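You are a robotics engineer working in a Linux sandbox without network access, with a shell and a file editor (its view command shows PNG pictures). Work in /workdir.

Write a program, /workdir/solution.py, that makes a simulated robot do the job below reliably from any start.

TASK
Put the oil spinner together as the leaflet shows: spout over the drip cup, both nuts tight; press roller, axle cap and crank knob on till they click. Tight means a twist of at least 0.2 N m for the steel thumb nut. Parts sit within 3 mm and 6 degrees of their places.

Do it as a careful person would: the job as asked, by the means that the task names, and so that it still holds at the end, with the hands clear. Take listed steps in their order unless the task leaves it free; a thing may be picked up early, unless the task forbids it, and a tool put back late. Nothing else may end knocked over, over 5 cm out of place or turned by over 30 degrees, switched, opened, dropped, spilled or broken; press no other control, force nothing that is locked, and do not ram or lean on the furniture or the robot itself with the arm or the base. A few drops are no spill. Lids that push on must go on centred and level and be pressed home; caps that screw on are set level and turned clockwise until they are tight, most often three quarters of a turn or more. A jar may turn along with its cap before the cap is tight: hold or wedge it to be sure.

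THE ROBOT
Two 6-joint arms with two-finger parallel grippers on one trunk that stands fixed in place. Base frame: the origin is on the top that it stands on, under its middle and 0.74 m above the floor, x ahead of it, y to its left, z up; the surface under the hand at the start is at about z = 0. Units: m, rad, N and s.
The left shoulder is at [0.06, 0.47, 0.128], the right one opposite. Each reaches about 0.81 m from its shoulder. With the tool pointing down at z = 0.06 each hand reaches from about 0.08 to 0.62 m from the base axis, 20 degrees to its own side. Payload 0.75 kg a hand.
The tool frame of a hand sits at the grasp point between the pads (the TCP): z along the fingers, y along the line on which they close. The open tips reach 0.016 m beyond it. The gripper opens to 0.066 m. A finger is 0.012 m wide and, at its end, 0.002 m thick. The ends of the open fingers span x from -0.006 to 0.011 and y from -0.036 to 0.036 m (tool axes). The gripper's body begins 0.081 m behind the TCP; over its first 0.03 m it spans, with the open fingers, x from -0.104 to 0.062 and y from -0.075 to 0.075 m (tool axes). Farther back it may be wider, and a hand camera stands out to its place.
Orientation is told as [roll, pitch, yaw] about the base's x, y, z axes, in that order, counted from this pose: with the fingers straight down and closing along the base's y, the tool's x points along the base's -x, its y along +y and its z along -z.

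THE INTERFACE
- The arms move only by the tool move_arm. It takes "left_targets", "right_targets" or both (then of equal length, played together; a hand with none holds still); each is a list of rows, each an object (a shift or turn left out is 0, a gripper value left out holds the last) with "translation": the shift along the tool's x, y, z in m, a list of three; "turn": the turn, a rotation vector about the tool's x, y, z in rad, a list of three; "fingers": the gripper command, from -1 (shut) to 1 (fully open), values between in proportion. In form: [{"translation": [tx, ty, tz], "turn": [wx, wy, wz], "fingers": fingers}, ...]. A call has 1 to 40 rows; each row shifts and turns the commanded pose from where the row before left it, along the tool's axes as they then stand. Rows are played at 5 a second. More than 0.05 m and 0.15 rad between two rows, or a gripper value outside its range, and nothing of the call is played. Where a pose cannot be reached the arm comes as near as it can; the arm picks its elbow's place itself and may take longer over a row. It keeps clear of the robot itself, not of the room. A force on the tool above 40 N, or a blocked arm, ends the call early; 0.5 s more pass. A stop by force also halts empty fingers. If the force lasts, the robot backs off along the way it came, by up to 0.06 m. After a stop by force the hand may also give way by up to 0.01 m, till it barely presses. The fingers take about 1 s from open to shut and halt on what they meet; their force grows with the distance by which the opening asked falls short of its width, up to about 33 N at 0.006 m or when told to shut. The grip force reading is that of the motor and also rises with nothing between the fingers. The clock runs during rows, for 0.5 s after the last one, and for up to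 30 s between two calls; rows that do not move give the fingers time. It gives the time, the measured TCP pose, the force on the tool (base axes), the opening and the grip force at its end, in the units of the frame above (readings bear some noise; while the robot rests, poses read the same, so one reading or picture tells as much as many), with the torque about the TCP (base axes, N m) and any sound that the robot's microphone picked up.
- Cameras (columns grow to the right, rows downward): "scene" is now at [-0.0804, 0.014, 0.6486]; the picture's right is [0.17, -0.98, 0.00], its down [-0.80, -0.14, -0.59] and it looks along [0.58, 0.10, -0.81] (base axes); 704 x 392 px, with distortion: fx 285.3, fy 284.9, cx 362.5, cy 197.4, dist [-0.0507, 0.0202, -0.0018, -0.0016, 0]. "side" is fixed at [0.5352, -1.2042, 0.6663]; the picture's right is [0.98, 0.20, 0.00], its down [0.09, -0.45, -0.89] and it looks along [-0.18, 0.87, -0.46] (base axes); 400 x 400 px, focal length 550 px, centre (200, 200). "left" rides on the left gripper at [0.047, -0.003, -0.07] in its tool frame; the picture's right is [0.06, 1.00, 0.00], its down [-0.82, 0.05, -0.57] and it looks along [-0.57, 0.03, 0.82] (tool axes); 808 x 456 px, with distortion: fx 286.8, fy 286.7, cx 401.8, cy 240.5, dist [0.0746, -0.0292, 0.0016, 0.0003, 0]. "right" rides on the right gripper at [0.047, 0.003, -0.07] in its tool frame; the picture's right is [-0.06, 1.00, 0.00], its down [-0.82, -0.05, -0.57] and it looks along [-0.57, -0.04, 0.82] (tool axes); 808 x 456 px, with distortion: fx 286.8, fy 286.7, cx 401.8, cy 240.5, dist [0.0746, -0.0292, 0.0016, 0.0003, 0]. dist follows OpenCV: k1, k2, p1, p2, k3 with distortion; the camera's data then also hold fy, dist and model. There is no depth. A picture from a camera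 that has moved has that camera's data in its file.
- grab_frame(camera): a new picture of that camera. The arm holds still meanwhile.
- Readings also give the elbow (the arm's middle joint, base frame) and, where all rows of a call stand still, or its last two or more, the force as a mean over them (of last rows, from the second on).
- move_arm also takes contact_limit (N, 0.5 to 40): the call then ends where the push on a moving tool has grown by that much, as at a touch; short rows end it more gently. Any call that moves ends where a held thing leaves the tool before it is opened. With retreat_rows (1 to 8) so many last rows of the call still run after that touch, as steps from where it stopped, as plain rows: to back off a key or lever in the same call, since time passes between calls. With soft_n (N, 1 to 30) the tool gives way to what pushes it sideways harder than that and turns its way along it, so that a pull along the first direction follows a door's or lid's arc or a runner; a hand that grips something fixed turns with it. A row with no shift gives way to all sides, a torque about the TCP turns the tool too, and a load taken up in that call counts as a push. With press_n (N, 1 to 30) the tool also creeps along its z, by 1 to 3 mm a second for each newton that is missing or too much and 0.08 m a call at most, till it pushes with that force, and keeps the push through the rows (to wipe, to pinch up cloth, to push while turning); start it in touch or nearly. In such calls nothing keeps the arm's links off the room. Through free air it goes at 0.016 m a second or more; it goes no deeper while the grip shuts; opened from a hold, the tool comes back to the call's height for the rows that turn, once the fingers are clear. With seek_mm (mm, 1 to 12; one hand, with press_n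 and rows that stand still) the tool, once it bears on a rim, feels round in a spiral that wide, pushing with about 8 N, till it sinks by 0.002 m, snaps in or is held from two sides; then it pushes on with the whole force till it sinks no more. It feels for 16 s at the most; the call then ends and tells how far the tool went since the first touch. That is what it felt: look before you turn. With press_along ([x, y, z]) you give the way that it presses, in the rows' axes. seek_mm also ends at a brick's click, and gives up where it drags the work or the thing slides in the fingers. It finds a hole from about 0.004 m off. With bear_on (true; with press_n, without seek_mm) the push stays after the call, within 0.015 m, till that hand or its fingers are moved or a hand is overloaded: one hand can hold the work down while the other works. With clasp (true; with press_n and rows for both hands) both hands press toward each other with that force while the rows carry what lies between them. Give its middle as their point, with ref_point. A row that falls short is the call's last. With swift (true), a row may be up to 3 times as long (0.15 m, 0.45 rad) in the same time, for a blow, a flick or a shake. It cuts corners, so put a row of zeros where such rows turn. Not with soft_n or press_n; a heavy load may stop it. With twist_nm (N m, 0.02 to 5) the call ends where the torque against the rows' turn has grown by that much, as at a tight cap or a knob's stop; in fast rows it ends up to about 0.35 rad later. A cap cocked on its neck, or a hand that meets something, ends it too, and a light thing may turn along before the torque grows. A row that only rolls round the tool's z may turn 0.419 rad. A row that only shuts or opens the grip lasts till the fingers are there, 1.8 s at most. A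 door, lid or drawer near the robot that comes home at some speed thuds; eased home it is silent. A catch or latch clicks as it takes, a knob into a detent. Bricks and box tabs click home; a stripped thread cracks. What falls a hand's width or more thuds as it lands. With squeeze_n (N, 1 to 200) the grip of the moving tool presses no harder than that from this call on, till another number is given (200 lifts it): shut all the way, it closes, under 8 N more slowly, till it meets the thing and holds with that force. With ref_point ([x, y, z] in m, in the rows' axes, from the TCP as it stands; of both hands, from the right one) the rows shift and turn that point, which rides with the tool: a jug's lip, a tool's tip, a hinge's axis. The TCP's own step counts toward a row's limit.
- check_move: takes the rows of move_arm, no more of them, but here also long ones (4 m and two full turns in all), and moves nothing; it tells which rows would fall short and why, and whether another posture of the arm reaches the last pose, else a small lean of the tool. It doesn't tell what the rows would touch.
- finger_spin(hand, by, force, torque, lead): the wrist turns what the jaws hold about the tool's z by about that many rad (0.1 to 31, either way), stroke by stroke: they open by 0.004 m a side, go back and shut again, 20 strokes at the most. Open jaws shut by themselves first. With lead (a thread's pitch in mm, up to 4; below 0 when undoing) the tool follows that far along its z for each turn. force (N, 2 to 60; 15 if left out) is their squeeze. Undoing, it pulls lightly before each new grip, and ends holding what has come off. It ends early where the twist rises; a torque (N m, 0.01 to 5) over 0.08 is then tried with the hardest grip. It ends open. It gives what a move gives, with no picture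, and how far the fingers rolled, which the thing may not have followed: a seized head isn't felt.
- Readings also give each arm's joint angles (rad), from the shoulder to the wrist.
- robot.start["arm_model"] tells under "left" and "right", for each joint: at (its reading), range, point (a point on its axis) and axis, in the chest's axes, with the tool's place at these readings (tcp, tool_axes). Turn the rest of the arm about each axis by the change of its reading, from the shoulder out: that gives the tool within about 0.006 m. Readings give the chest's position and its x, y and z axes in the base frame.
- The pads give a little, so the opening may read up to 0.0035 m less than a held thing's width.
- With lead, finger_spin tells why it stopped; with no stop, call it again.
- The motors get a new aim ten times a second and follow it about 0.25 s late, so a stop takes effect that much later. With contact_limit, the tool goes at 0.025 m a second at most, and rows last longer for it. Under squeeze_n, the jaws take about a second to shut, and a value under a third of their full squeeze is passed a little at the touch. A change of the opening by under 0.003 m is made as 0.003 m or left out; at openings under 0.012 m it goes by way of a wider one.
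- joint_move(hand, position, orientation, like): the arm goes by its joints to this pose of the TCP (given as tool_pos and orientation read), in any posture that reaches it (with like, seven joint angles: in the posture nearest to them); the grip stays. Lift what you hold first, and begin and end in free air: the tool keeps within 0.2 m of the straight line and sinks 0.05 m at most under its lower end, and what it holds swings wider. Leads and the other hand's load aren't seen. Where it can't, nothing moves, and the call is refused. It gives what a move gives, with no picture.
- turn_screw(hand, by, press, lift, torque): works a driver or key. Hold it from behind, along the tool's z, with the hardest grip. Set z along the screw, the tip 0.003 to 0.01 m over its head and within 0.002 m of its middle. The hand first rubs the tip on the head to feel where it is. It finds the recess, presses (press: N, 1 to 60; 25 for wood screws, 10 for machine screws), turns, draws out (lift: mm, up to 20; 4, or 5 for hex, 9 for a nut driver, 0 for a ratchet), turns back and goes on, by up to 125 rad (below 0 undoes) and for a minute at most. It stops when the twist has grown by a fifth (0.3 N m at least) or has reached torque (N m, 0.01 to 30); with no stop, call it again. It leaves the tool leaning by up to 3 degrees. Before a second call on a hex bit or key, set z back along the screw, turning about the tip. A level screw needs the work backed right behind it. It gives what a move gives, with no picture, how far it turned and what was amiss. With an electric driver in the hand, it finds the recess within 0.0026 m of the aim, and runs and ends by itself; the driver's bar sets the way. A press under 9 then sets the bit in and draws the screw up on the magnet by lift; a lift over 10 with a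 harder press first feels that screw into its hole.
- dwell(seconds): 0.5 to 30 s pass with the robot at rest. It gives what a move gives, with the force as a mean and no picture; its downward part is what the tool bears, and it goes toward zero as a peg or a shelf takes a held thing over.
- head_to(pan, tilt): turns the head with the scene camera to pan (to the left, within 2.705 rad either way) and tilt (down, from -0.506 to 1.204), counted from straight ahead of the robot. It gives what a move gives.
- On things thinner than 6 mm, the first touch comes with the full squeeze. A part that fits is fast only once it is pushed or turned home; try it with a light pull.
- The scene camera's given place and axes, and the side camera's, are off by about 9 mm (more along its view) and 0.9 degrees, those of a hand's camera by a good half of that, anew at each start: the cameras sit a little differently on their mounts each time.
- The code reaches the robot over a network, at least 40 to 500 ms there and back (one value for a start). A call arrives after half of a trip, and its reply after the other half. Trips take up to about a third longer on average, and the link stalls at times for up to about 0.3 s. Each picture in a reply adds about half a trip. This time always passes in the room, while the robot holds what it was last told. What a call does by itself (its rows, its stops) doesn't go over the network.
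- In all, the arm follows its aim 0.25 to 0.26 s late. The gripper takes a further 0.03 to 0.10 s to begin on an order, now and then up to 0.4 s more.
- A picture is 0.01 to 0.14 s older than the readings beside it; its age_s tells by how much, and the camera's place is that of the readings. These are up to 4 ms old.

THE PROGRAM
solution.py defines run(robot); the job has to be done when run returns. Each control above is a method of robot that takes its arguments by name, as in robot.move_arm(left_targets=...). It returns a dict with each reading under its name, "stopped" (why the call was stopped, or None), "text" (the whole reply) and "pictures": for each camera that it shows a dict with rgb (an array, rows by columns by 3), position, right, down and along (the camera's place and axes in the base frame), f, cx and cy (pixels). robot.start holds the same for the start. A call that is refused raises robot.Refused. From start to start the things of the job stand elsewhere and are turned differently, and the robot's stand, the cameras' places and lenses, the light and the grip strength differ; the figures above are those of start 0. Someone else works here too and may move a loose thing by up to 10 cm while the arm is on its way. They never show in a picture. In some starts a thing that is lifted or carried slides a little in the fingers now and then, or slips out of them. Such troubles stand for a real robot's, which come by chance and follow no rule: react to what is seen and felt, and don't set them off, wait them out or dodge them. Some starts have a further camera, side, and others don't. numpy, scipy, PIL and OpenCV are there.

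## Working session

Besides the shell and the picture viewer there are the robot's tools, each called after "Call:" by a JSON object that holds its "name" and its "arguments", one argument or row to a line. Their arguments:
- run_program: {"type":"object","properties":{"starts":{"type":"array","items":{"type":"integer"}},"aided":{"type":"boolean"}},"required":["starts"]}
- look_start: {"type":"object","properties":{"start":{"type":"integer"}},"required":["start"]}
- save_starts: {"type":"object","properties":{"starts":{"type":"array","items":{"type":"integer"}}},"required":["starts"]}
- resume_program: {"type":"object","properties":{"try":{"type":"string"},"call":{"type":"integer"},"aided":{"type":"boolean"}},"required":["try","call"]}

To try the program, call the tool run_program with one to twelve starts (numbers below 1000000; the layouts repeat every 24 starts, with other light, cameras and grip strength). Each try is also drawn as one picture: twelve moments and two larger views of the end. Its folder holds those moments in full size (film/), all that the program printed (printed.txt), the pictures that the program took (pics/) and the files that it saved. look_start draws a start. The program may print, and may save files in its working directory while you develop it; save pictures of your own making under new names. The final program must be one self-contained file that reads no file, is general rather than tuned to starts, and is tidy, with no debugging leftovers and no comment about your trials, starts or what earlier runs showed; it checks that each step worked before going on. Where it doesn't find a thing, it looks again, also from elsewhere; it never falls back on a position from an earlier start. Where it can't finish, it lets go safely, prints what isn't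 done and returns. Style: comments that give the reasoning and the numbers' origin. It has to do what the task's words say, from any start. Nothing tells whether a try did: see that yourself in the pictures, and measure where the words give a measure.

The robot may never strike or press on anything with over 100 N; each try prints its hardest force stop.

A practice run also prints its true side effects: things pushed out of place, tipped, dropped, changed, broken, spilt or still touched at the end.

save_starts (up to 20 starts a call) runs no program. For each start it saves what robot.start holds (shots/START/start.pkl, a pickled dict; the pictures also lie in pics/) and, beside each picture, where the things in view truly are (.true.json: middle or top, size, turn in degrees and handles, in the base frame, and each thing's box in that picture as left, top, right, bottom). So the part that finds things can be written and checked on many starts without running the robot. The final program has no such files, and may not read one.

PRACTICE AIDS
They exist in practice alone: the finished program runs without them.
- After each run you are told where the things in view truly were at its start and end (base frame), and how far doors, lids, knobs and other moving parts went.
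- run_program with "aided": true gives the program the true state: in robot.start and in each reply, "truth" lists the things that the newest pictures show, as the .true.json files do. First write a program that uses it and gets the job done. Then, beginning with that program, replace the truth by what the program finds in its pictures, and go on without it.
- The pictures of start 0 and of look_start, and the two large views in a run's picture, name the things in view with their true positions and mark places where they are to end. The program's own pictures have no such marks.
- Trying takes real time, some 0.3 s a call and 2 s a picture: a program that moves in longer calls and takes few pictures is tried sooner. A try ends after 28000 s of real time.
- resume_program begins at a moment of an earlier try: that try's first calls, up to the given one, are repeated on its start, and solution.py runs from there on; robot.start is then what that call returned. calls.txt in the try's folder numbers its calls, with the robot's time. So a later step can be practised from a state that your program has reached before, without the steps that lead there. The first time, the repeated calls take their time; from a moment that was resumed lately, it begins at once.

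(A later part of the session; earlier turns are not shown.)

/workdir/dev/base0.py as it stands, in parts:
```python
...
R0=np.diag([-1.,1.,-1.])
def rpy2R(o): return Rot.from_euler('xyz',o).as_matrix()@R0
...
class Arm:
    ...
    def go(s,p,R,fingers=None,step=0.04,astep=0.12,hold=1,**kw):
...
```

View /tmp/a.png

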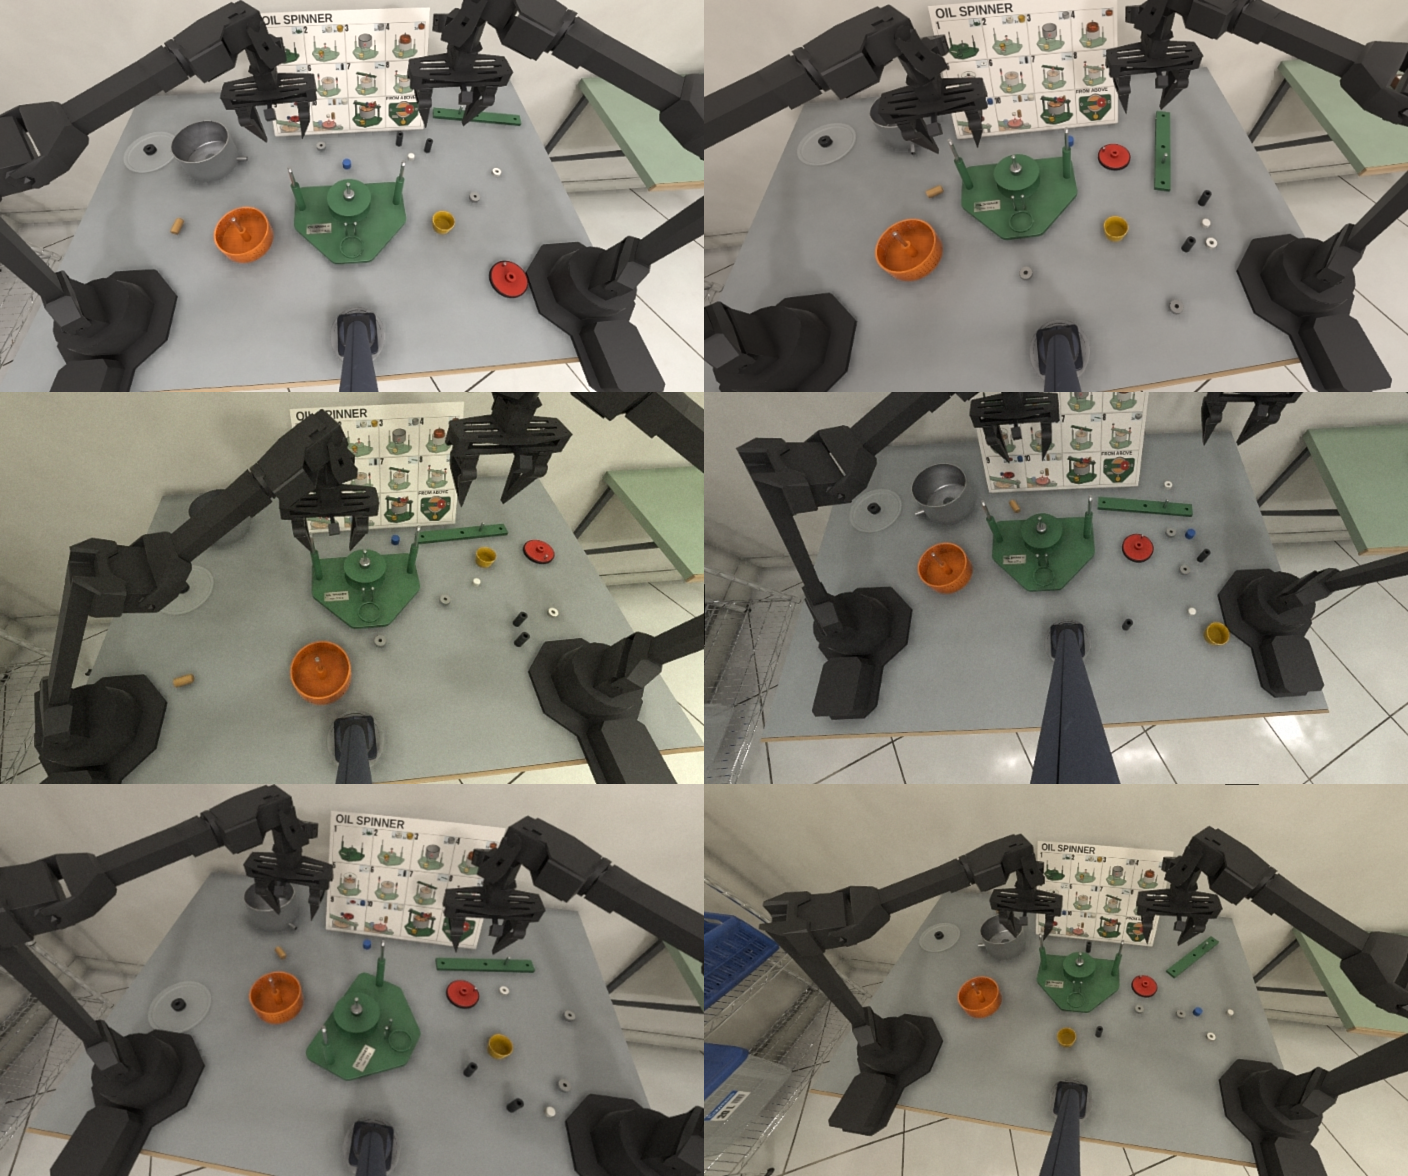

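```bash
cd /workdir; cat dev/base0.py > solution.py; cat >> solution.py <<'EOF'
def run(robot):
    L=Arm(robot,'left');Rr=Arm(robot,'right')
    Rr.go([0.25,-0.40,0.33],R0)
    for A,ys in ((L,(0.14,0.04)),(Rr,(-0.16,-0.06))):
      A.go([0.45,ys[0],0.30],rpy2R([0,-0.8,0]))
      for y in ys:
        for (x,z) in ((0.61,0.27),(0.585,0.20),(0.555,0.135)):
          A.go([x,y,z],rpy2R([0,-0.75,0]))
          robot.grab_frame(camera=A.h)
        A.go([0.55,y,0.27],rpy2R([0,-0.75,0]))
      A.go([0.25,0.40*np.sign(ys[0]),0.33],R0)
EOF
```

```text
(no output)
```

Call:
{"name": "run_program", "arguments": {
  "starts": [1]
}}

```text
start 1: the program ran to its end; ended at 44 s after 33 calls; force stops 0; side effects: none; picture: runs/003_start1/film.png
truly, at the start (base frame, m): spinner base middle [0.252, 0.002, 0.084], turned -90.0 degrees; drip cup middle [0.229, -0.208, 0.014], turned -106.0 degrees; bearing bush middle [0.371, -0.383, 0.005], turned -14.0 degrees; spinner drum middle [0.463, 0.35, 0.04], turned -4.0 degrees; spinner basket middle [0.226, 0.238, 0.048], turned -126.0 degrees; spinner lid middle [0.503, 0.535, 0.011], turned -86.0 degrees; spacer sleeve middle [0.459, -0.217, 0.02], turned -21.0 degrees; spacer sleeve middle [0.488, -0.142, 0.02], turned 66.0 degrees; bridge bar middle [0.577, -0.386, 0.021], turned 79.0 degrees; hand wheel middle [0.092, -0.325, 0.013], turned 11.0 degrees; steel thumb nut middle [0.486, 0.07, 0.007], turned -150.0 degrees; steel thumb nut middle [0.296, -0.304, 0.007], turned 39.0 degrees; drive roller middle [0.421, 0.003, 0.009], turned 85.0 degrees; axle cap middle [0.435, -0.168, 0.007], turned 104.0 degrees; crank knob middle [0.265, 0.404, 0.009], turned -11.0 degrees; oil spinner leaflet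 middle [0.634, -0.01, 0.133], turned -90.0 degrees
truly, at the end (base frame, m): spinner base middle [0.252, 0.002, 0.084], turned -90.0 degrees; drip cup middle [0.229, -0.208, 0.014], turned -106.0 degrees; bearing bush middle [0.371, -0.383, 0.005], turned -14.0 degrees; spinner drum middle [0.463, 0.35, 0.04], turned -4.0 degrees; spinner basket middle [0.226, 0.238, 0.048], turned -126.0 degrees; spinner lid middle [0.503, 0.535, 0.011], turned -86.0 degrees; spacer sleeve middle [0.459, -0.217, 0.02], turned -21.0 degrees; spacer sleeve middle [0.488, -0.142, 0.02], turned 66.0 degrees; bridge bar middle [0.577, -0.386, 0.021], turned 79.0 degrees; hand wheel middle [0.092, -0.325, 0.013], turned 11.0 degrees; steel thumb nut middle [0.486, 0.07, 0.007], turned -150.0 degrees; steel thumb nut middle [0.296, -0.304, 0.007], turned 39.0 degrees; drive roller middle [0.421, 0.003, 0.009], turned 85.0 degrees; axle cap middle [0.435, -0.168, 0.007], turned 104.0 degrees; crank knob middle [0.265, 0.404, 0.009], turned -11.0 degrees
right cmd [ 0.25 -0.4   0.33] err [ 3.2  0.  -0.1] aerr [ 0.4  -0.23 -0.23] F [8.5, 3.6, 8.2] stop None t 2.3 []
left cmd [0.45 0.14 0.3 ] err [  0.6  -4.4 -10.1] aerr [ 0.86  1.14 -0.12] F [8.9, -13.6, 5.7] stop None t 4.7 []
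left cmd [0.61 0.14 0.27] err [-1.1 -0.8  3.7] aerr [-0.5  -0.06  0.16] F [-15.2, 11.9, -7.3] stop None t 6.7 []
left cmd [0.585 0.14  0.2  ] err [  2.9   1.5 -18.7] aerr [0.81 1.66 0.33] F [18.1, -15.4, 3.5] stop None t 8.7 []
left cmd [0.555 0.14  0.135] err [  1.4   2.2 -17.4] aerr [0.9  1.49 0.41] F [13.8, -12.3, -0.9] stop None t 10.5 []
left cmd [0.55 0.14 0.27] err [  3.3  -0.1 -15.5] aerr [0.81 1.26 0.33] F [-3.0, 3.1, -6.9] stop None t 12.6 []
left cmd [0.61 0.04 0.27] err [-33.7  58.8   3.1] aerr [-0.46 -0.12  0.37] F [-6.5, 7.8, -3.0] stop None t 14.0 []
left cmd [0.585 0.04  0.2  ] err [-32.1  57.2 -20. ] aerr [1.03 1.48 0.24] F [16.5, -17.9, 2.7] stop None t 15.9 []
left cmd [0.555 0.04  0.135] err [-31.7  58.3 -16.2] aerr [1.07 1.37 0.28] F [13.3, -14.7, 0.1] stop None t 17.7 []
left cmd [0.55 0.04 0.27] err [-31.1  57.6 -17.8] aerr [0.98 1.2  0.09] F [-1.6, 3.1, -7.0] stop None t 19.8 []
left cmd [0.25 0.4  0.33] err [-31.4  58.9  -3. ] aerr [-0.69 -0.57 -0.12] F [7.9, -2.1, 6.2] stop None t 23.2 []
right cmd [ 0.45 -0.16  0.3 ] err [-2.4 -3.4  0. ] aerr [ 0.08  0.46 -0.2 ] F [-8.5, -11.3, -6.9] stop None t 25.7 []
right cmd [ 0.61 -0.16  0.27] err [-1.4  0.1  0.4] aerr [ 0.13  0.06 -0.11] F [-22.3, -16.3, -11.9] stop None t 27.8 []
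right cmd [ 0.585 -0.16   0.2  ] err [  2.3   1.3 -19.6] aerr [-1.03  1.77 -0.18] F [19.0, 14.4, 2.8] stop None t 29.5 []
right cmd [ 0.555 -0.16   0.135] err [  2.    0.6 -17.6] aerr [-1.07  1.48 -0.33] F [15.8, 13.0, -2.1] stop None t 31.3 []
right cmd [ 0.55 -0.16  0.27] err [  2.3   1.2 -21.3] aerr [-1.29  1.65 -0.24] F [-0.6, -1.7, -7.7] stop None t 33.4 []
right cmd [ 0.61 -0.06  0.27] err [-26.4 -45.2   1. ] aerr [ 0.17 -0.   -0.13] F [-6.8, -6.4, -1.7] stop None t 34.8 []
right cmd [ 0.585 -0.06   0.2  ] err [-25.3 -44.4 -21.4] aerr [-1.29  1.54 -0.24] F [18.6, 19.1, 2.7] stop None t 36.7 []
right cmd [ 0.555 -0.06   0.135] err [-26.7 -44.3 -19.2] aerr [-1.2   1.37 -0.16] F [12.9, 15.0, -1.6] stop None t 38.5 []
right cmd [ 0.55 -0.06  0.27] err [-24.6 -42.9 -17.6] aerr [-0.98  1.25 -0.2 ] F [-4.5, -5.6, -9.1] stop None t 40.6 []
right cmd [ 0.25 -0.4   0.33] err [-24.2 -44.9  -2.5] aerr [ 0.8  -0.17 -0.17] F [8.8, 2.4, 7.4] stop None t 44.0 []
```

```bash
cd /workdir; python3 - <<'EOF'
import cv2,numpy as np,json,glob
fs=sorted(glob.glob('runs/003_start1/pics/0*_left.png')+glob.glob('runs/003_start1/pics/0*_right.png'))[2:]
print(fs)
ims=[cv2.imread(f)[::-1,::-1][60:,130:680] for f in fs]
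cv2.imwrite('/tmp/a.png',np.vstack([np.hstack(ims[i:i+3]) for i in (0,3,9,6)]))
EOF
```

```text
['runs/003_start1/pics/005_left.png', 'runs/003_start1/pics/007_left.png', 'runs/003_start1/pics/009_left.png', 'runs/003_start1/pics/013_left.png', 'runs/003_start1/pics/015_left.png', 'runs/003_start1/pics/018_left.png', 'runs/003_start1/pics/024_right.png', 'runs/003_start1/pics/027_right.png', 'runs/003_start1/pics/029_right.png', 'runs/003_start1/pics/033_right.png', 'runs/003_start1/pics/035_right.png', 'runs/003_start1/pics/037_right.png']
```

View /tmp/a.png

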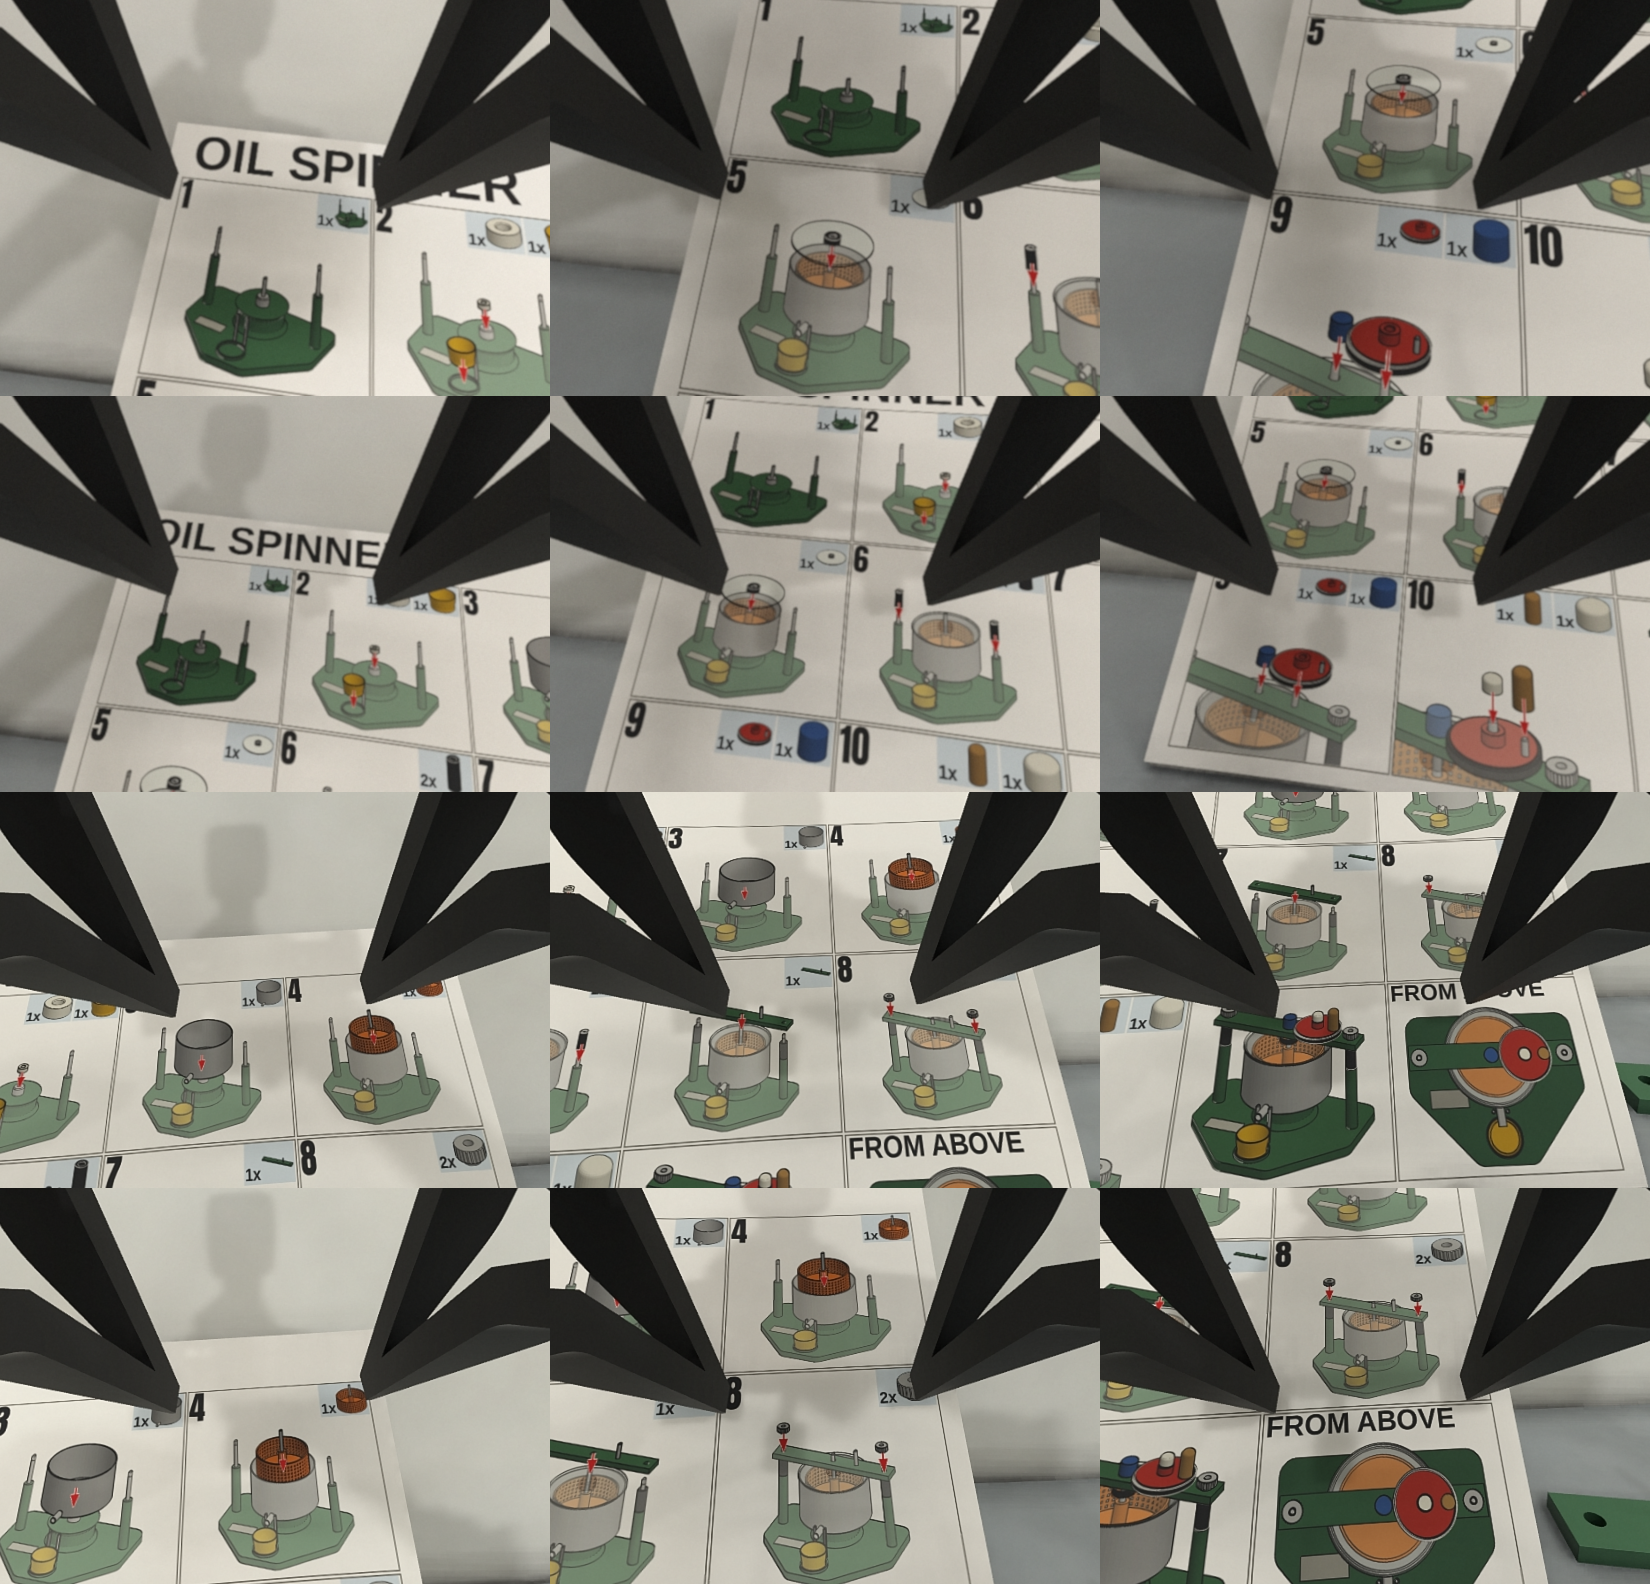

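```bash
cd /workdir; cat > dev/base1.py <<'EOF'
import numpy as np, time, pickle
from scipy.spatial.transform import Rotation as Rot
R0=np.diag([-1.,1.,-1.])
def rpy2R(o): return Rot.from_euler('xyz',o).as_matrix()@R0
def R2rpy(R): return Rot.from_matrix(R@R0.T).as_euler('xyz')
def Rz(a): return Rot.from_rotvec([0,0,a]).as_matrix()
def Ry(a): return Rot.from_rotvec([0,a,0]).as_matrix()
def pose(yaw,tilt=0): return Rz(yaw)@Ry(-tilt)@R0
LOG=[]
class Rec:
    def __init__(s,robot): s.r=robot; s.start=robot.start
    def __getattr__(s,n):
        def f(**kw):
            r=getattr(s.r,n)(**kw); LOG.append((n,kw,r)); return r
        return f
def save(robot): pickle.dump((robot.start,LOG),open('log.pkl','wb'))
class Arm:
    def __init__(s,robot,hand):
        s.r=robot; s.h=hand; s.last=robot.start
        s.p=np.array(robot.start[hand+'_tool_pos']); s.R=rpy2R(robot.start[hand+'_orientation'])
        s.sh=np.array([0.06,0.47 if hand=='left' else -0.47,0.128])
    def az(s,p): return np.arctan2(p[1]-s.sh[1],p[0]-s.sh[0])
    def ok(s,p,R): return np.linalg.norm(np.array(p)-0.2*R[:,2]-s.sh)<0.595
    def meas(s): return np.array(s.last[s.h+'_tool_pos']), rpy2R(s.last[s.h+'_orientation'])
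    def go(s,p,R,fingers=None,step=0.04,astep=0.12,hold=1,quiet=True,**kw):
        p=np.array(p,float)
        rv=Rot.from_matrix(s.R.T@R).as_rotvec()
        n=max(1,int(np.ceil(max(np.linalg.norm(p-s.p)/step,np.linalg.norm(rv)/astep))))
        rows=[];Rc=s.R.copy()
        for i in range(n):
            row={'translation':list(Rc.T@(p-s.p)/n),'turn':list(rv/n)}
            if fingers is not None: row['fingers']=fingers
            rows.append(row); Rc=Rc@Rot.from_rotvec(rv/n).as_matrix()
        rows+= [{'translation':[0,0,0]}]*hold
        s.last=s.r.move_arm(**{s.h+'_targets':rows},**kw)
        s.p=p;s.R=R
        LOG.append(('cmd',s.h,(p,R)))
        m,Rm=s.meas()
        if not quiet or s.last['stopped']: print(s.h,'cmd',p.round(4),'err',((m-p)*1000).round(1),'aerr',np.degrees(Rot.from_matrix(Rm@R.T).as_rotvec()).round(2),'F',s.last[s.h+'_contact_force'],'stop',s.last['stopped'],'t',s.last['time_s'])
        return s.last
    def pic(s): return s.r.grab_frame(camera=s.h)
def truth(st): 
    return st['truth']
EOF
cat dev/base1.py > solution.py; cat >> solution.py <<'EOF'
def run(robot):
    robot=Rec(robot)
    print(type(robot.start['truth']), str(robot.start['truth'])[:300])
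    L=Arm(robot,'left');Rr=Arm(robot,'right')
    Rr.go([0.25,-0.40,0.33],R0)
    c=np.array([0.34,0.033,0.0])
    # views of the base
    for yaw,tilt,d,z in ((0,0,0.0,0.24),(0,0,0.1,0.22),(0,0.4,0.1,0.22),(0,0.5,0.15,0.12),(-0.5,0.4,0.12,0.22),(-1.0,0.3,0.1,0.24),(-1.57,0.3,0.1,0.24),(-1.57,0,0.05,0.22),(-0.8,0,0.0,0.22),(-0.8,0,0.04,0.14),(-0.8,0,0.04,0.22)):
        p=c-d*np.array([np.cos(yaw),np.sin(yaw),0])+[0,0,z]
        if L.ok(p,pose(yaw,tilt)):
            L.go(p,pose(yaw,tilt)); r=L.pic()
        else: print('skip',yaw,tilt,d,z)
    print({k:v for k,v in r.items() if k not in('pictures','truth','text')}); print(r['text'])
    L.go([0.3,0.2,0.25],R0)
    for A,items in ((L,(((0.56,0.294),0.14,0.06),((0.282,0.298),0.14,0.05),((0.269,0.484),0.07,0.03),((0.407,0.225),0.05,0.01))),
                    (Rr,(((0.214,-0.328),0.06,0.01),((0.085,-0.231),0.04,0.01),((0.13,-0.085),0.07,0.01),((0.279,-0.173),0.08,0.03),((0.496,-0.377),0.06,0.02),((0.109,-0.173),0.045,0.01),((0.445,-0.221),0.05,0.01),((0.507,-0.239),0.045,0.01)))):
        for (xy,z,d) in items:
            az=A.az(xy)
            A.go([A.p[0],A.p[1],0.2],A.R)
            A.go([xy[0],xy[1],0.2],pose(az))
            A.go([xy[0],xy[1],z],pose(az)); A.pic()
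            e=np.array([np.cos(az),np.sin(az),0])
            A.go(np.array([xy[0],xy[1],z])-d*e,pose(az,0.35)); A.pic()
        A.go([A.p[0],A.p[1],0.2],A.R)
        A.go([0.25,0.40*np.sign(A.sh[1]),0.33],R0)
    save(robot)
EOF
```

```text
(no output)
```

Call:
{"name": "run_program", "arguments": {
  "starts": [0],
  "aided": true
}}

```text
start 0: the program ran to its end; ended at 108 s after 96 calls; force stops 0; side effects: none; picture: runs/004_start0/film.png
truly, at the start (base frame, m): spinner base middle [0.325, 0.033, 0.084], turned -88.0 degrees; drip cup middle [0.214, -0.328, 0.014], turned -37.0 degrees; bearing bush middle [0.085, -0.231, 0.005], turned 82.0 degrees; spinner drum middle [0.56, 0.294, 0.04], turned 95.0 degrees; spinner basket middle [0.282, 0.298, 0.048], turned -85.0 degrees; spinner lid middle [0.269, 0.484, 0.011], turned 159.0 degrees; spacer sleeve middle [0.13, -0.085, 0.02], turned -131.0 degrees; spacer sleeve middle [0.336, -0.258, 0.02], turned 61.0 degrees; bridge bar middle [0.279, -0.173, 0.021], turned -169.0 degrees; hand wheel middle [0.496, -0.377, 0.013], turned 146.0 degrees; steel thumb nut middle [0.109, -0.173, 0.007], turned -112.0 degrees; steel thumb nut middle [0.472, -0.028, 0.007], turned -40.0 degrees; drive roller middle [0.445, -0.221, 0.009], turned -32.0 degrees; axle cap middle [0.507, -0.239, 0.007], turned 174.0 degrees; crank knob middle [0.407, 0.225, 0.009], turned 86.0 degrees; oil spinner leaflet middle [0.634, -0.01, 0.133], turned -90.0 degrees
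truly, at the end (base frame, m): spinner base middle [0.325, 0.033, 0.084], turned -88.0 degrees; drip cup middle [0.214, -0.328, 0.014], turned -37.0 degrees; bearing bush middle [0.085, -0.231, 0.005], turned 82.0 degrees; spinner drum middle [0.56, 0.294, 0.04], turned 95.0 degrees; spinner basket middle [0.282, 0.298, 0.048], turned -85.0 degrees; spinner lid middle [0.269, 0.484, 0.011], turned 159.0 degrees; spacer sleeve middle [0.13, -0.085, 0.02], turned -131.0 degrees; spacer sleeve middle [0.336, -0.258, 0.02], turned 61.0 degrees; bridge bar middle [0.279, -0.173, 0.021], turned -169.0 degrees; hand wheel middle [0.496, -0.377, 0.013], turned 146.0 degrees; steel thumb nut middle [0.109, -0.173, 0.007], turned -112.0 degrees; steel thumb nut middle [0.472, -0.028, 0.007], turned -40.0 degrees; drive roller middle [0.445, -0.221, 0.009], turned -32.0 degrees; axle cap middle [0.507, -0.239, 0.007], turned 174.0 degrees; crank knob middle [0.407, 0.225, 0.009], turned 86.0 degrees
<class 'list'> [{'name': 'spinner base', 'centre': [0.325, 0.033, 0.084], 'size': [0.26, 0.202, 0.168], 'yaw': -88.0, 'tilt': 0, 'foot_top_z': [0.0, 0.168]}, {'name': 'drip cup', 'centre': [0.214, -0.328, 0.014], 'size': [0.05, 0.05, 0.028], 'yaw': -37.0, 'tilt': 0, 'foot_top_z': [0.0, 0.028]}, {'name': 'bearing b
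skip 0 0 0.0 0.24
skip -0.8 0 0.0 0.22
{'stopped': None, 'taken': ''}
taken
```

```bash
cd /workdir; ls runs/*/ | tail -8; ls runs/004*/pics | grep png | tr '\n' ' '; cut -c1-400 runs/004*/printed.txt | head -8; df -h /workdir
```

```text
runs/004_start0/:
calls.txt
film
film.png
log.pkl
pics
printed.txt
solution.py
000_left.png 000_right.png 000_scene.png 000_side.png 003_left.png 005_left.png 008_left.png 010_left.png 012_left.png 015_left.png 017_left.png 019_left.png 022_left.png 028_left.png 030_left.png 035_left.png 037_left.png 042_left.png 044_left.png 049_left.png 051_left.png 059_right.png 061_right.png 066_right.png 068_right.png 073_right.png 075_right.png 080_right.png 082_right.png 087_right.png 089_right.png 094_right.png 096_right.png 101_right.png 103_right.png 108_right.png 110_right.png <class 'list'> [{'name': 'spinner base', 'centre': [0.325, 0.033, 0.084], 'size': [0.26, 0.202, 0.168], 'yaw': -88.0, 'tilt': 0, 'foot_top_z': [0.0, 0.168]}, {'name': 'drip cup', 'centre': [0.214, -0.328, 0.014], 'size': [0.05, 0.05, 0.028], 'yaw': -37.0, 'tilt': 0, 'foot_top_z': [0.0, 0.028]}, {'name': 'bearing b
skip 0 0 0.0 0.24
skip -0.8 0 0.0 0.22
{'stopped': None, 'taken': ''}
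taken
Filesystem      Size  Used Avail Use% Mounted on
/dev/vda        252G  1.5G   80G   2% /
```

```bash
cd /workdir; cat > dev/mont.py <<'EOF'
import sys,cv2,numpy as np
# mont.py out cols scale x0 y0 x1 y1 files...   (hand pictures are turned upright)
a=sys.argv; cols=int(a[2]); s=float(a[3]); x0,y0,x1,y1=map(int,a[4:8])
ims=[]
for f in a[8:]:
    im=cv2.imread(f)[y0:y1,x0:x1]
    if 'left' in f or 'right' in f: im=im[::-1,::-1]
    im=cv2.resize(im,None,fx=s,fy=s,interpolation=cv2.INTER_CUBIC if s>1 else cv2.INTER_AREA)
    cv2.putText(im,f.split('/')[-1][:-4],(3,14),0,0.45,(0,255,255),1); ims.append(im)
while len(ims)%cols: ims.append(ims[0]*0)
cv2.imwrite(a[1],np.vstack([np.hstack(ims[i:i+cols]) for i in range(0,len(ims),cols)]))
EOF
cd runs/004_start0/pics; python3 ../../../dev/mont.py /tmp/a.png 2 1 0 0 808 456 003_left.png 005_left.png 008_left.png 010_left.png 015_left.png 019_left.png;  python3 ../../../dev/mont.py /tmp/b.png 4 1 200 0 600 400 0{28,30,35,37,42,44,49,51}_left.png
```

```text
(no output)
```

View /tmp/a.png

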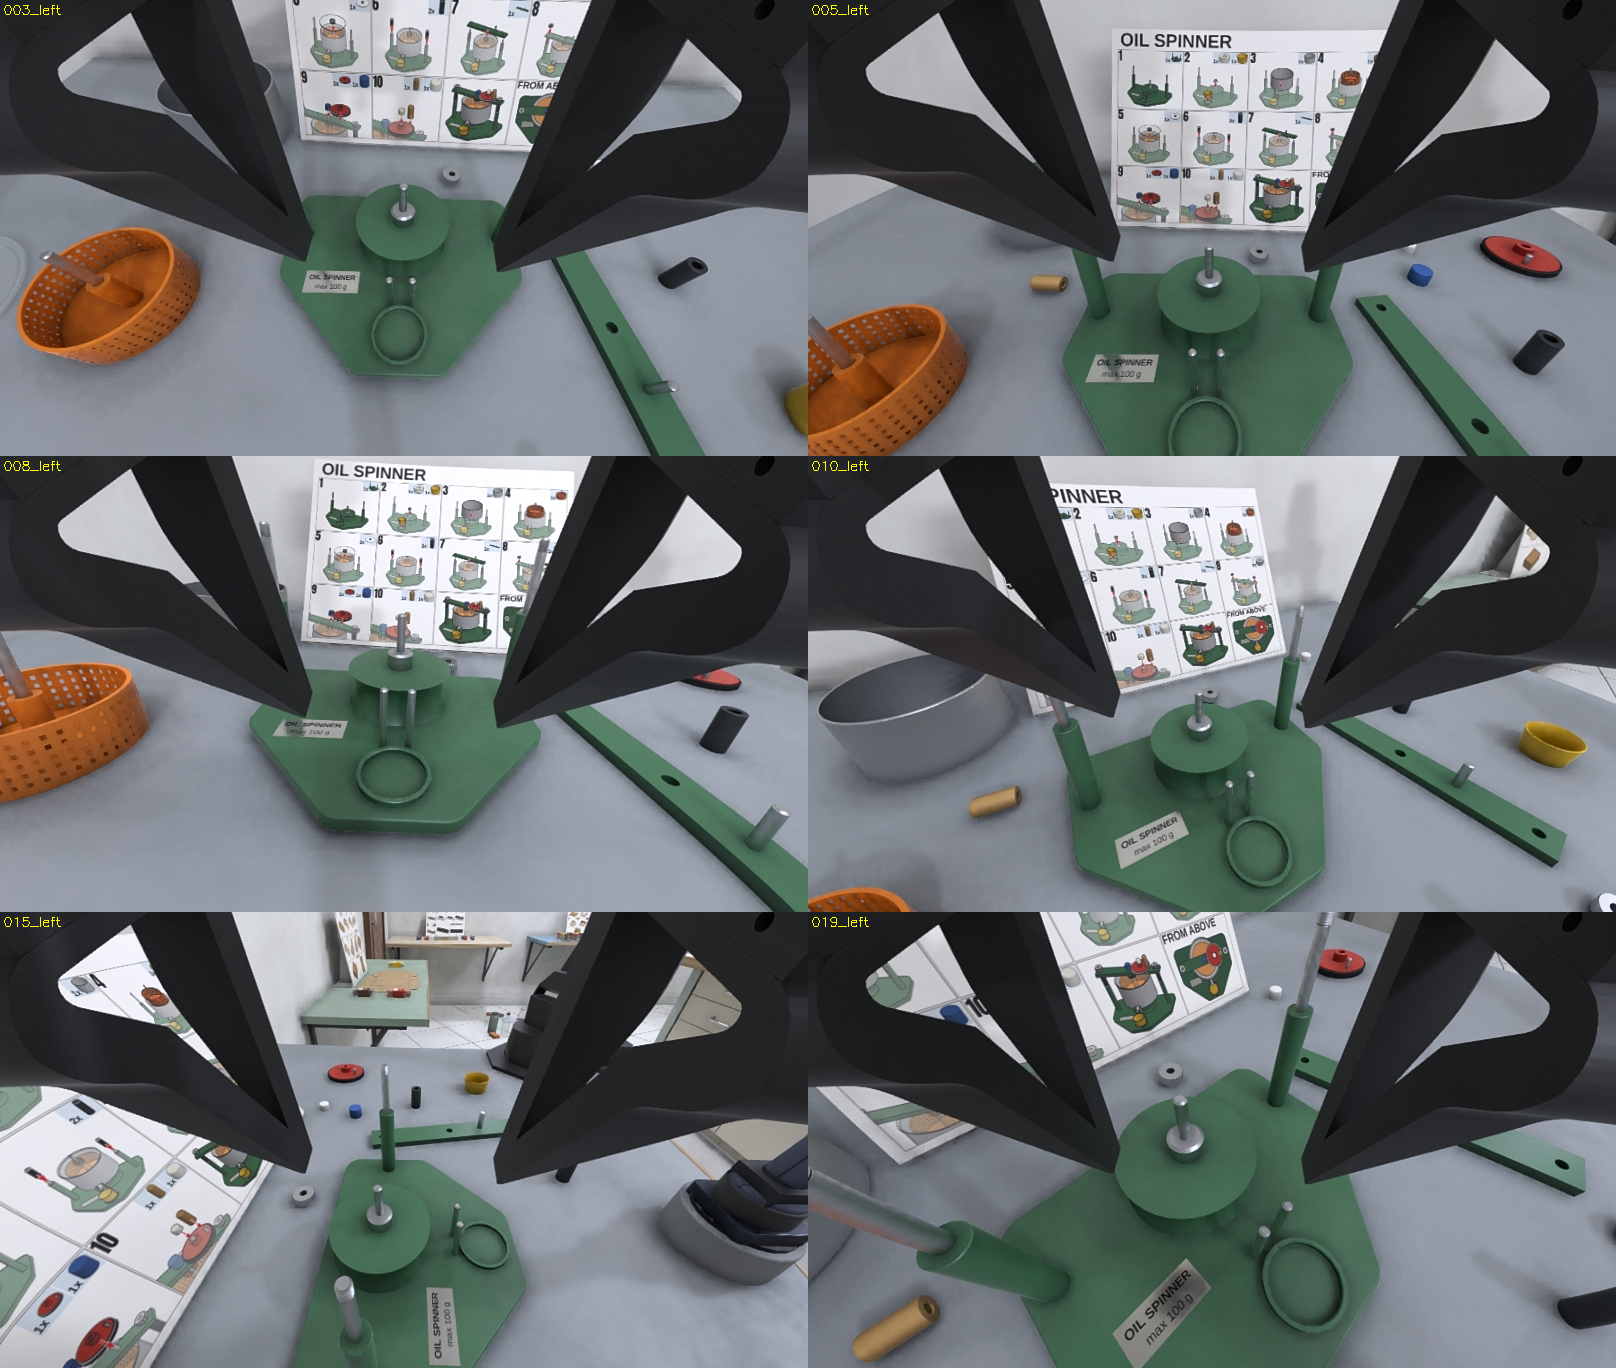

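View /tmp/b.png

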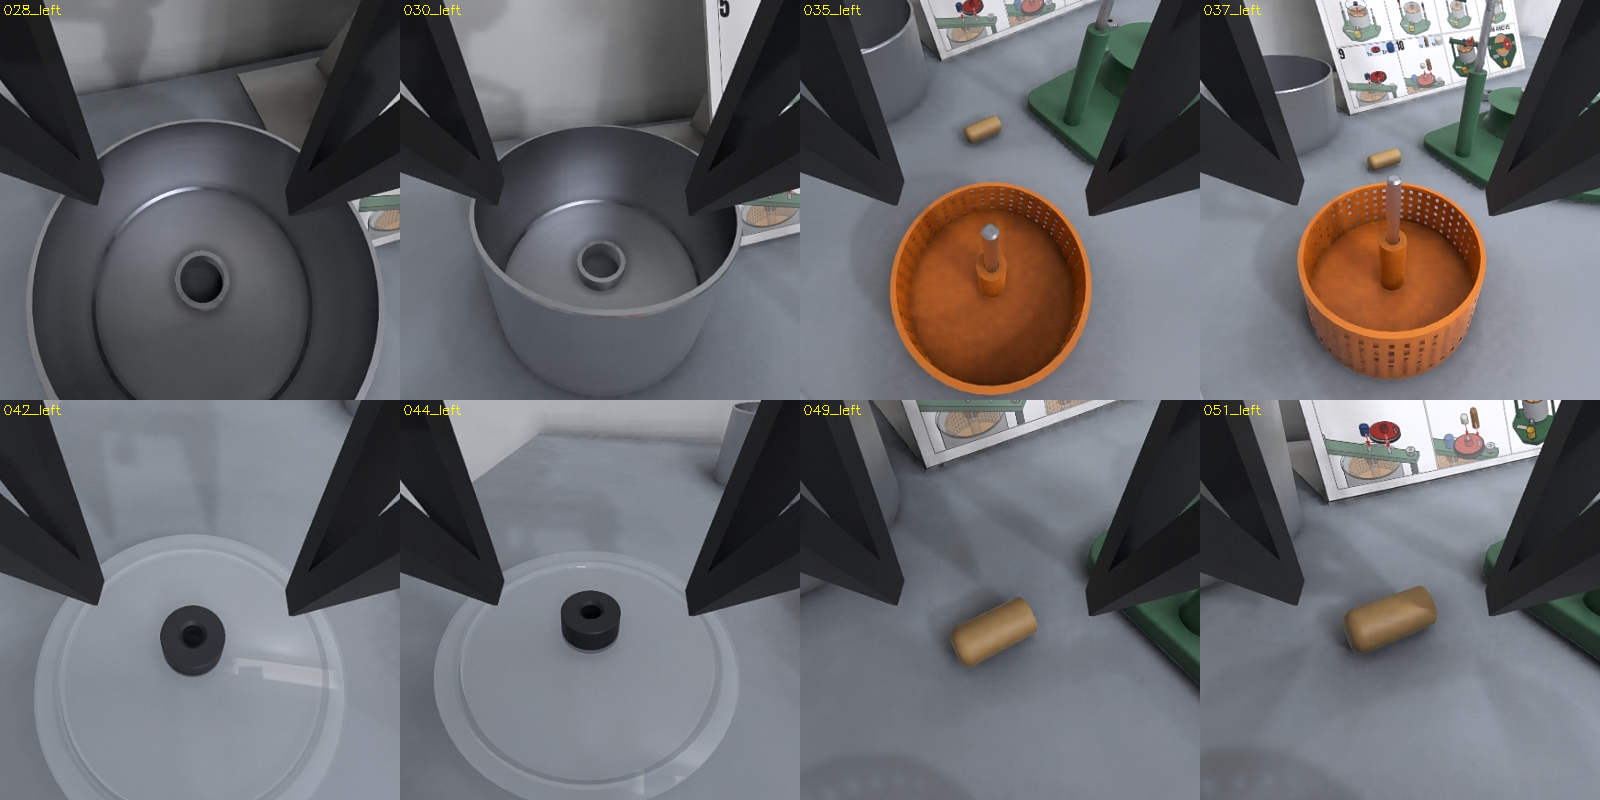

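```bash
cd /workdir/runs/004_start0/pics; python3 ../../../dev/mont.py /tmp/b.png 6 1.2 290 60 510 280 0{59,61,66,68,73,75,80,82,87,89,94,96}_right.png 1{01,03,08,10}_right.png
```

```text
(no output)
```

View /tmp/b.png

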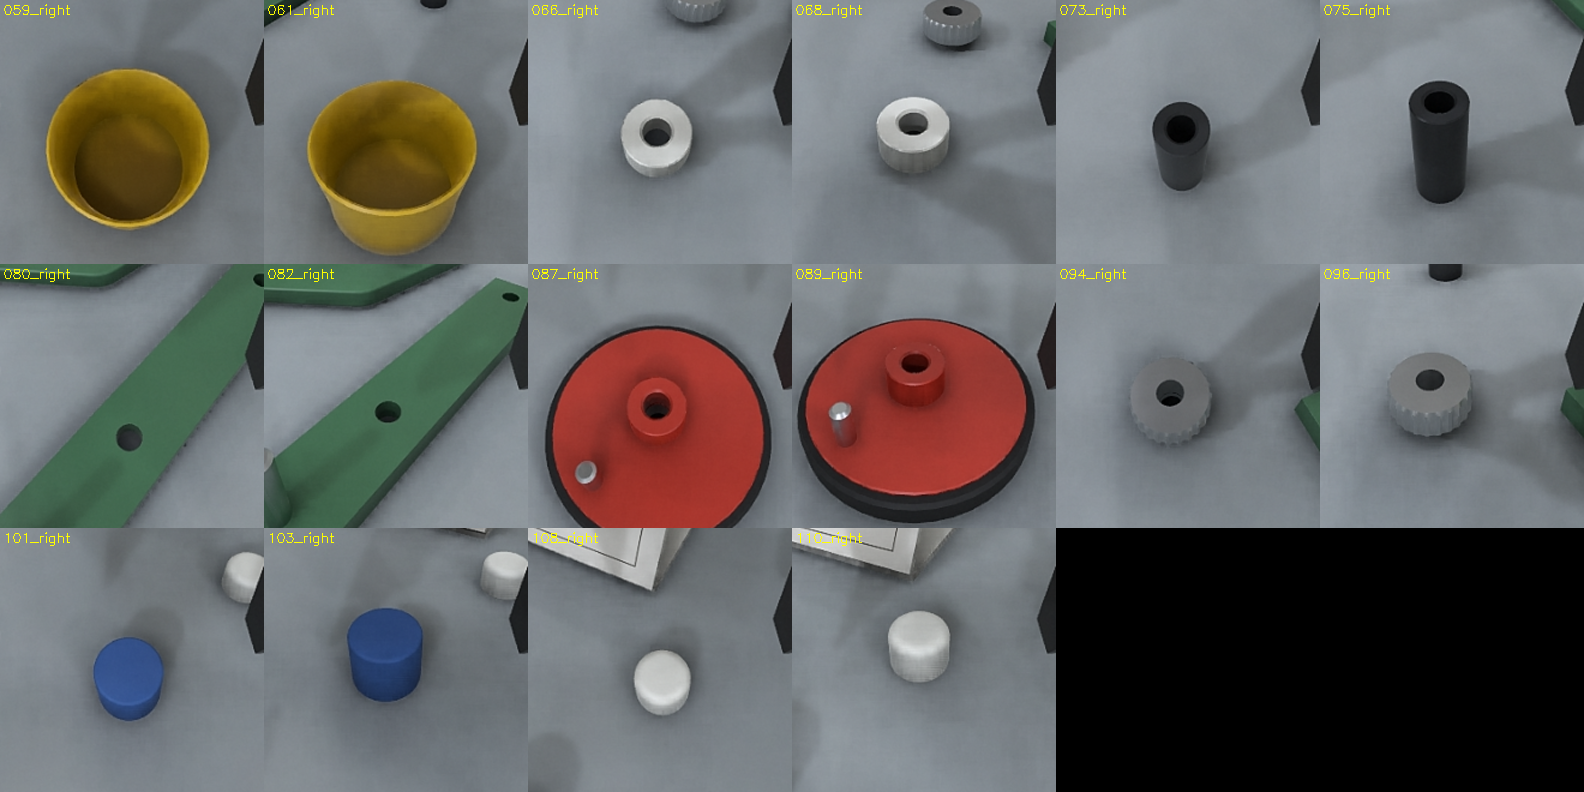

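```bash
cd /workdir; cat > dev/ba0.py <<'EOF'
import numpy as np,json,cv2
from scipy.optimize import least_squares
from scipy.spatial.transform import Rotation as Rot
obs={
'003':dict(pin=(403,186),fl=(389,280),fr=(412,280),ring=(399,334),l0=(305,271),l1=(360,271),l2=(359,293),l3=(302,292),c0=(352,373),c1=(445,375),c2=(521,278),c5=(280,272),c4=(304,196)),
'005':dict(pin=(401,249),fl=(385,351),fr=(413,351),l0=(287,354),l1=(351,354),l2=(347,382),l3=(278,381),c2=(546,366),c5=(254,362),collar=(401,279),ped=(401,293)),
'008':dict(pin=(402,160),fl=(384,234),fr=(411,234),ring=(394,318),pl=(264,67),pr=(541,84),l0=(283,264),l1=(348,265),l2=(343,283),l3=(272,281),c0=(320,364),c1=(460,366),c2=(542,277),c5=(249,265),collar=(401,199),ped=(401,214)),
'010':dict(pin=(390,238),fl=(421,327),fr=(442,317),ring=(451,393),pr=(491,152),sr=(483,204),l0=(307,384),l1=(369,355),l2=(381,378),l3=(316,412),c1=(518,418),c2=(513,290),c3=(454,241),c5=(268,413),collar=(391,270),ped=(391,284)),
'015':dict(pin=(378,276),fr=(457,294),fl=(459,312),ring=(484,333),pr=(386,154),pl=(344,370),sr=(387,200),l1=(430,376),l2=(451,376),l3=(453,453),l0=(427,453),c2=(432,248),c3=(350,248),c1=(512,311),c0=(527,373),collar=(379,304),ped=(379,314)),
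'019':dict(pin=(373,187),fr=(479,294),fl=(456,319),ring=(495,373),l1=(377,347),l2=(403,377),sr=(490,99),collar=(377,225),ped=(378,246),c3=(431,154),c1=(573,358)),
}
names=sorted({k for o in obs.values() for k in o})
cams={k:json.load(open(f'runs/004_start0/pics/{k}_left.json')) for k in obs}
def proj(c,d,P):
    R=Rot.from_rotvec(d[:3]).as_matrix()@np.array([c['right'],c['down'],c['along']]).T
    X=(P-np.array(c['position'])-d[3:])@R
    K=np.array([[c['f'],0,c['cx']],[0,c['fy'],c['cy']],[0,0,1]])
    return cv2.projectPoints(X.reshape(-1,1,3),np.zeros(3),np.zeros(3),K,np.array(c['dist'],float))[0].reshape(-1,2)
def res(x):
    P=dict(zip(names,x[:3*len(names)].reshape(-1,3)));D=x[3*len(names):].reshape(-1,6);r=[]
    for (k,o),d in zip(obs.items(),D):
        r+=list((proj(cams[k],d,np.array([P[n] for n in o]))-(np.array([807,455])-np.array(list(o.values())))).ravel())
        r+=list(d[:3]/0.1)+list(d[3:]/0.01)
    r+=[(P[n][2]-P['l0'][2])*3000 for n in names if n[0] in 'lc' and n!='collar']
    r+=[(P['pl'][2]-0.168)*3000,(P['pr'][2]-0.168)*3000]
    return np.array(r)
x0=np.r_[np.tile([0.33,0.03,0.03],len(names)),np.zeros(6*len(obs))]
s=least_squares(res,x0);print(np.sqrt(np.mean(s.fun**2)))
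P=dict(zip(names,s.x[:3*len(names)].reshape(-1,3)))
ex=P['pr']-P['pl'];ex[2]=0;ex/=np.linalg.norm(ex);R=np.array([ex,np.cross([0,0,1],ex),[0,0,1]])
print(P['pin'],ex)
for n in names: print(n,(R@(P[n]-P['pin']*[1,1,0])*1000).round(1))
D=s.x[3*len(names):].reshape(-1,6);print(np.c_[np.degrees(D[:,:3]),D[:,3:]*1000].round(1))
EOF
python3 dev/ba0.py
```

```text
1.258941886154213
[0.36384362 0.03533142 0.10395993] [ 0.03920953 -0.99923101  0.        ]
c0 [ -41.3 -136.4   21.5]
c1 [  35.2 -137.8   21.2]
c2 [121.1 -52.5  21.6]
c3 [121.   53.4  21.3]
c4 [-118.2   52.1   21.4]
c5 [-124.5  -47.8   21.2]
collar [ 0.2  0.9 65.8]
fl [-11.4 -73.1  70.1]
fr [  7.7 -73.8  70.9]
l0 [-97.7 -43.3  21.4]
l1 [-43.7 -44.6  21.5]
l2 [-43.4 -67.2  21.3]
l3 [-96.9 -65.1  21.2]
ped [-1.  -0.5 48.6]
pin [  0.   0. 104.]
pl [-106.8   -1.3  168.1]
pr [105.4  -1.3 167.9]
ring [  -2.9 -105.5   24.6]
sr [109.6  -0.  109.5]
[[-0.5  1.1 -1.4  7.8  1.   3.4]
 [-0.5 -0.9 -1.2 -1.9  0.4  0.4]
 [-0.3 -1.  -1.4 -0.2  0.3  1.5]
 [-0.3 -0.6 -1.1  0.8 -2.1  1.5]
 [ 0.2 -1.   1.  -7.4 -2.5  2.1]
 [-1.4  0.1 -1.7  0.9  2.8  2.6]]
```

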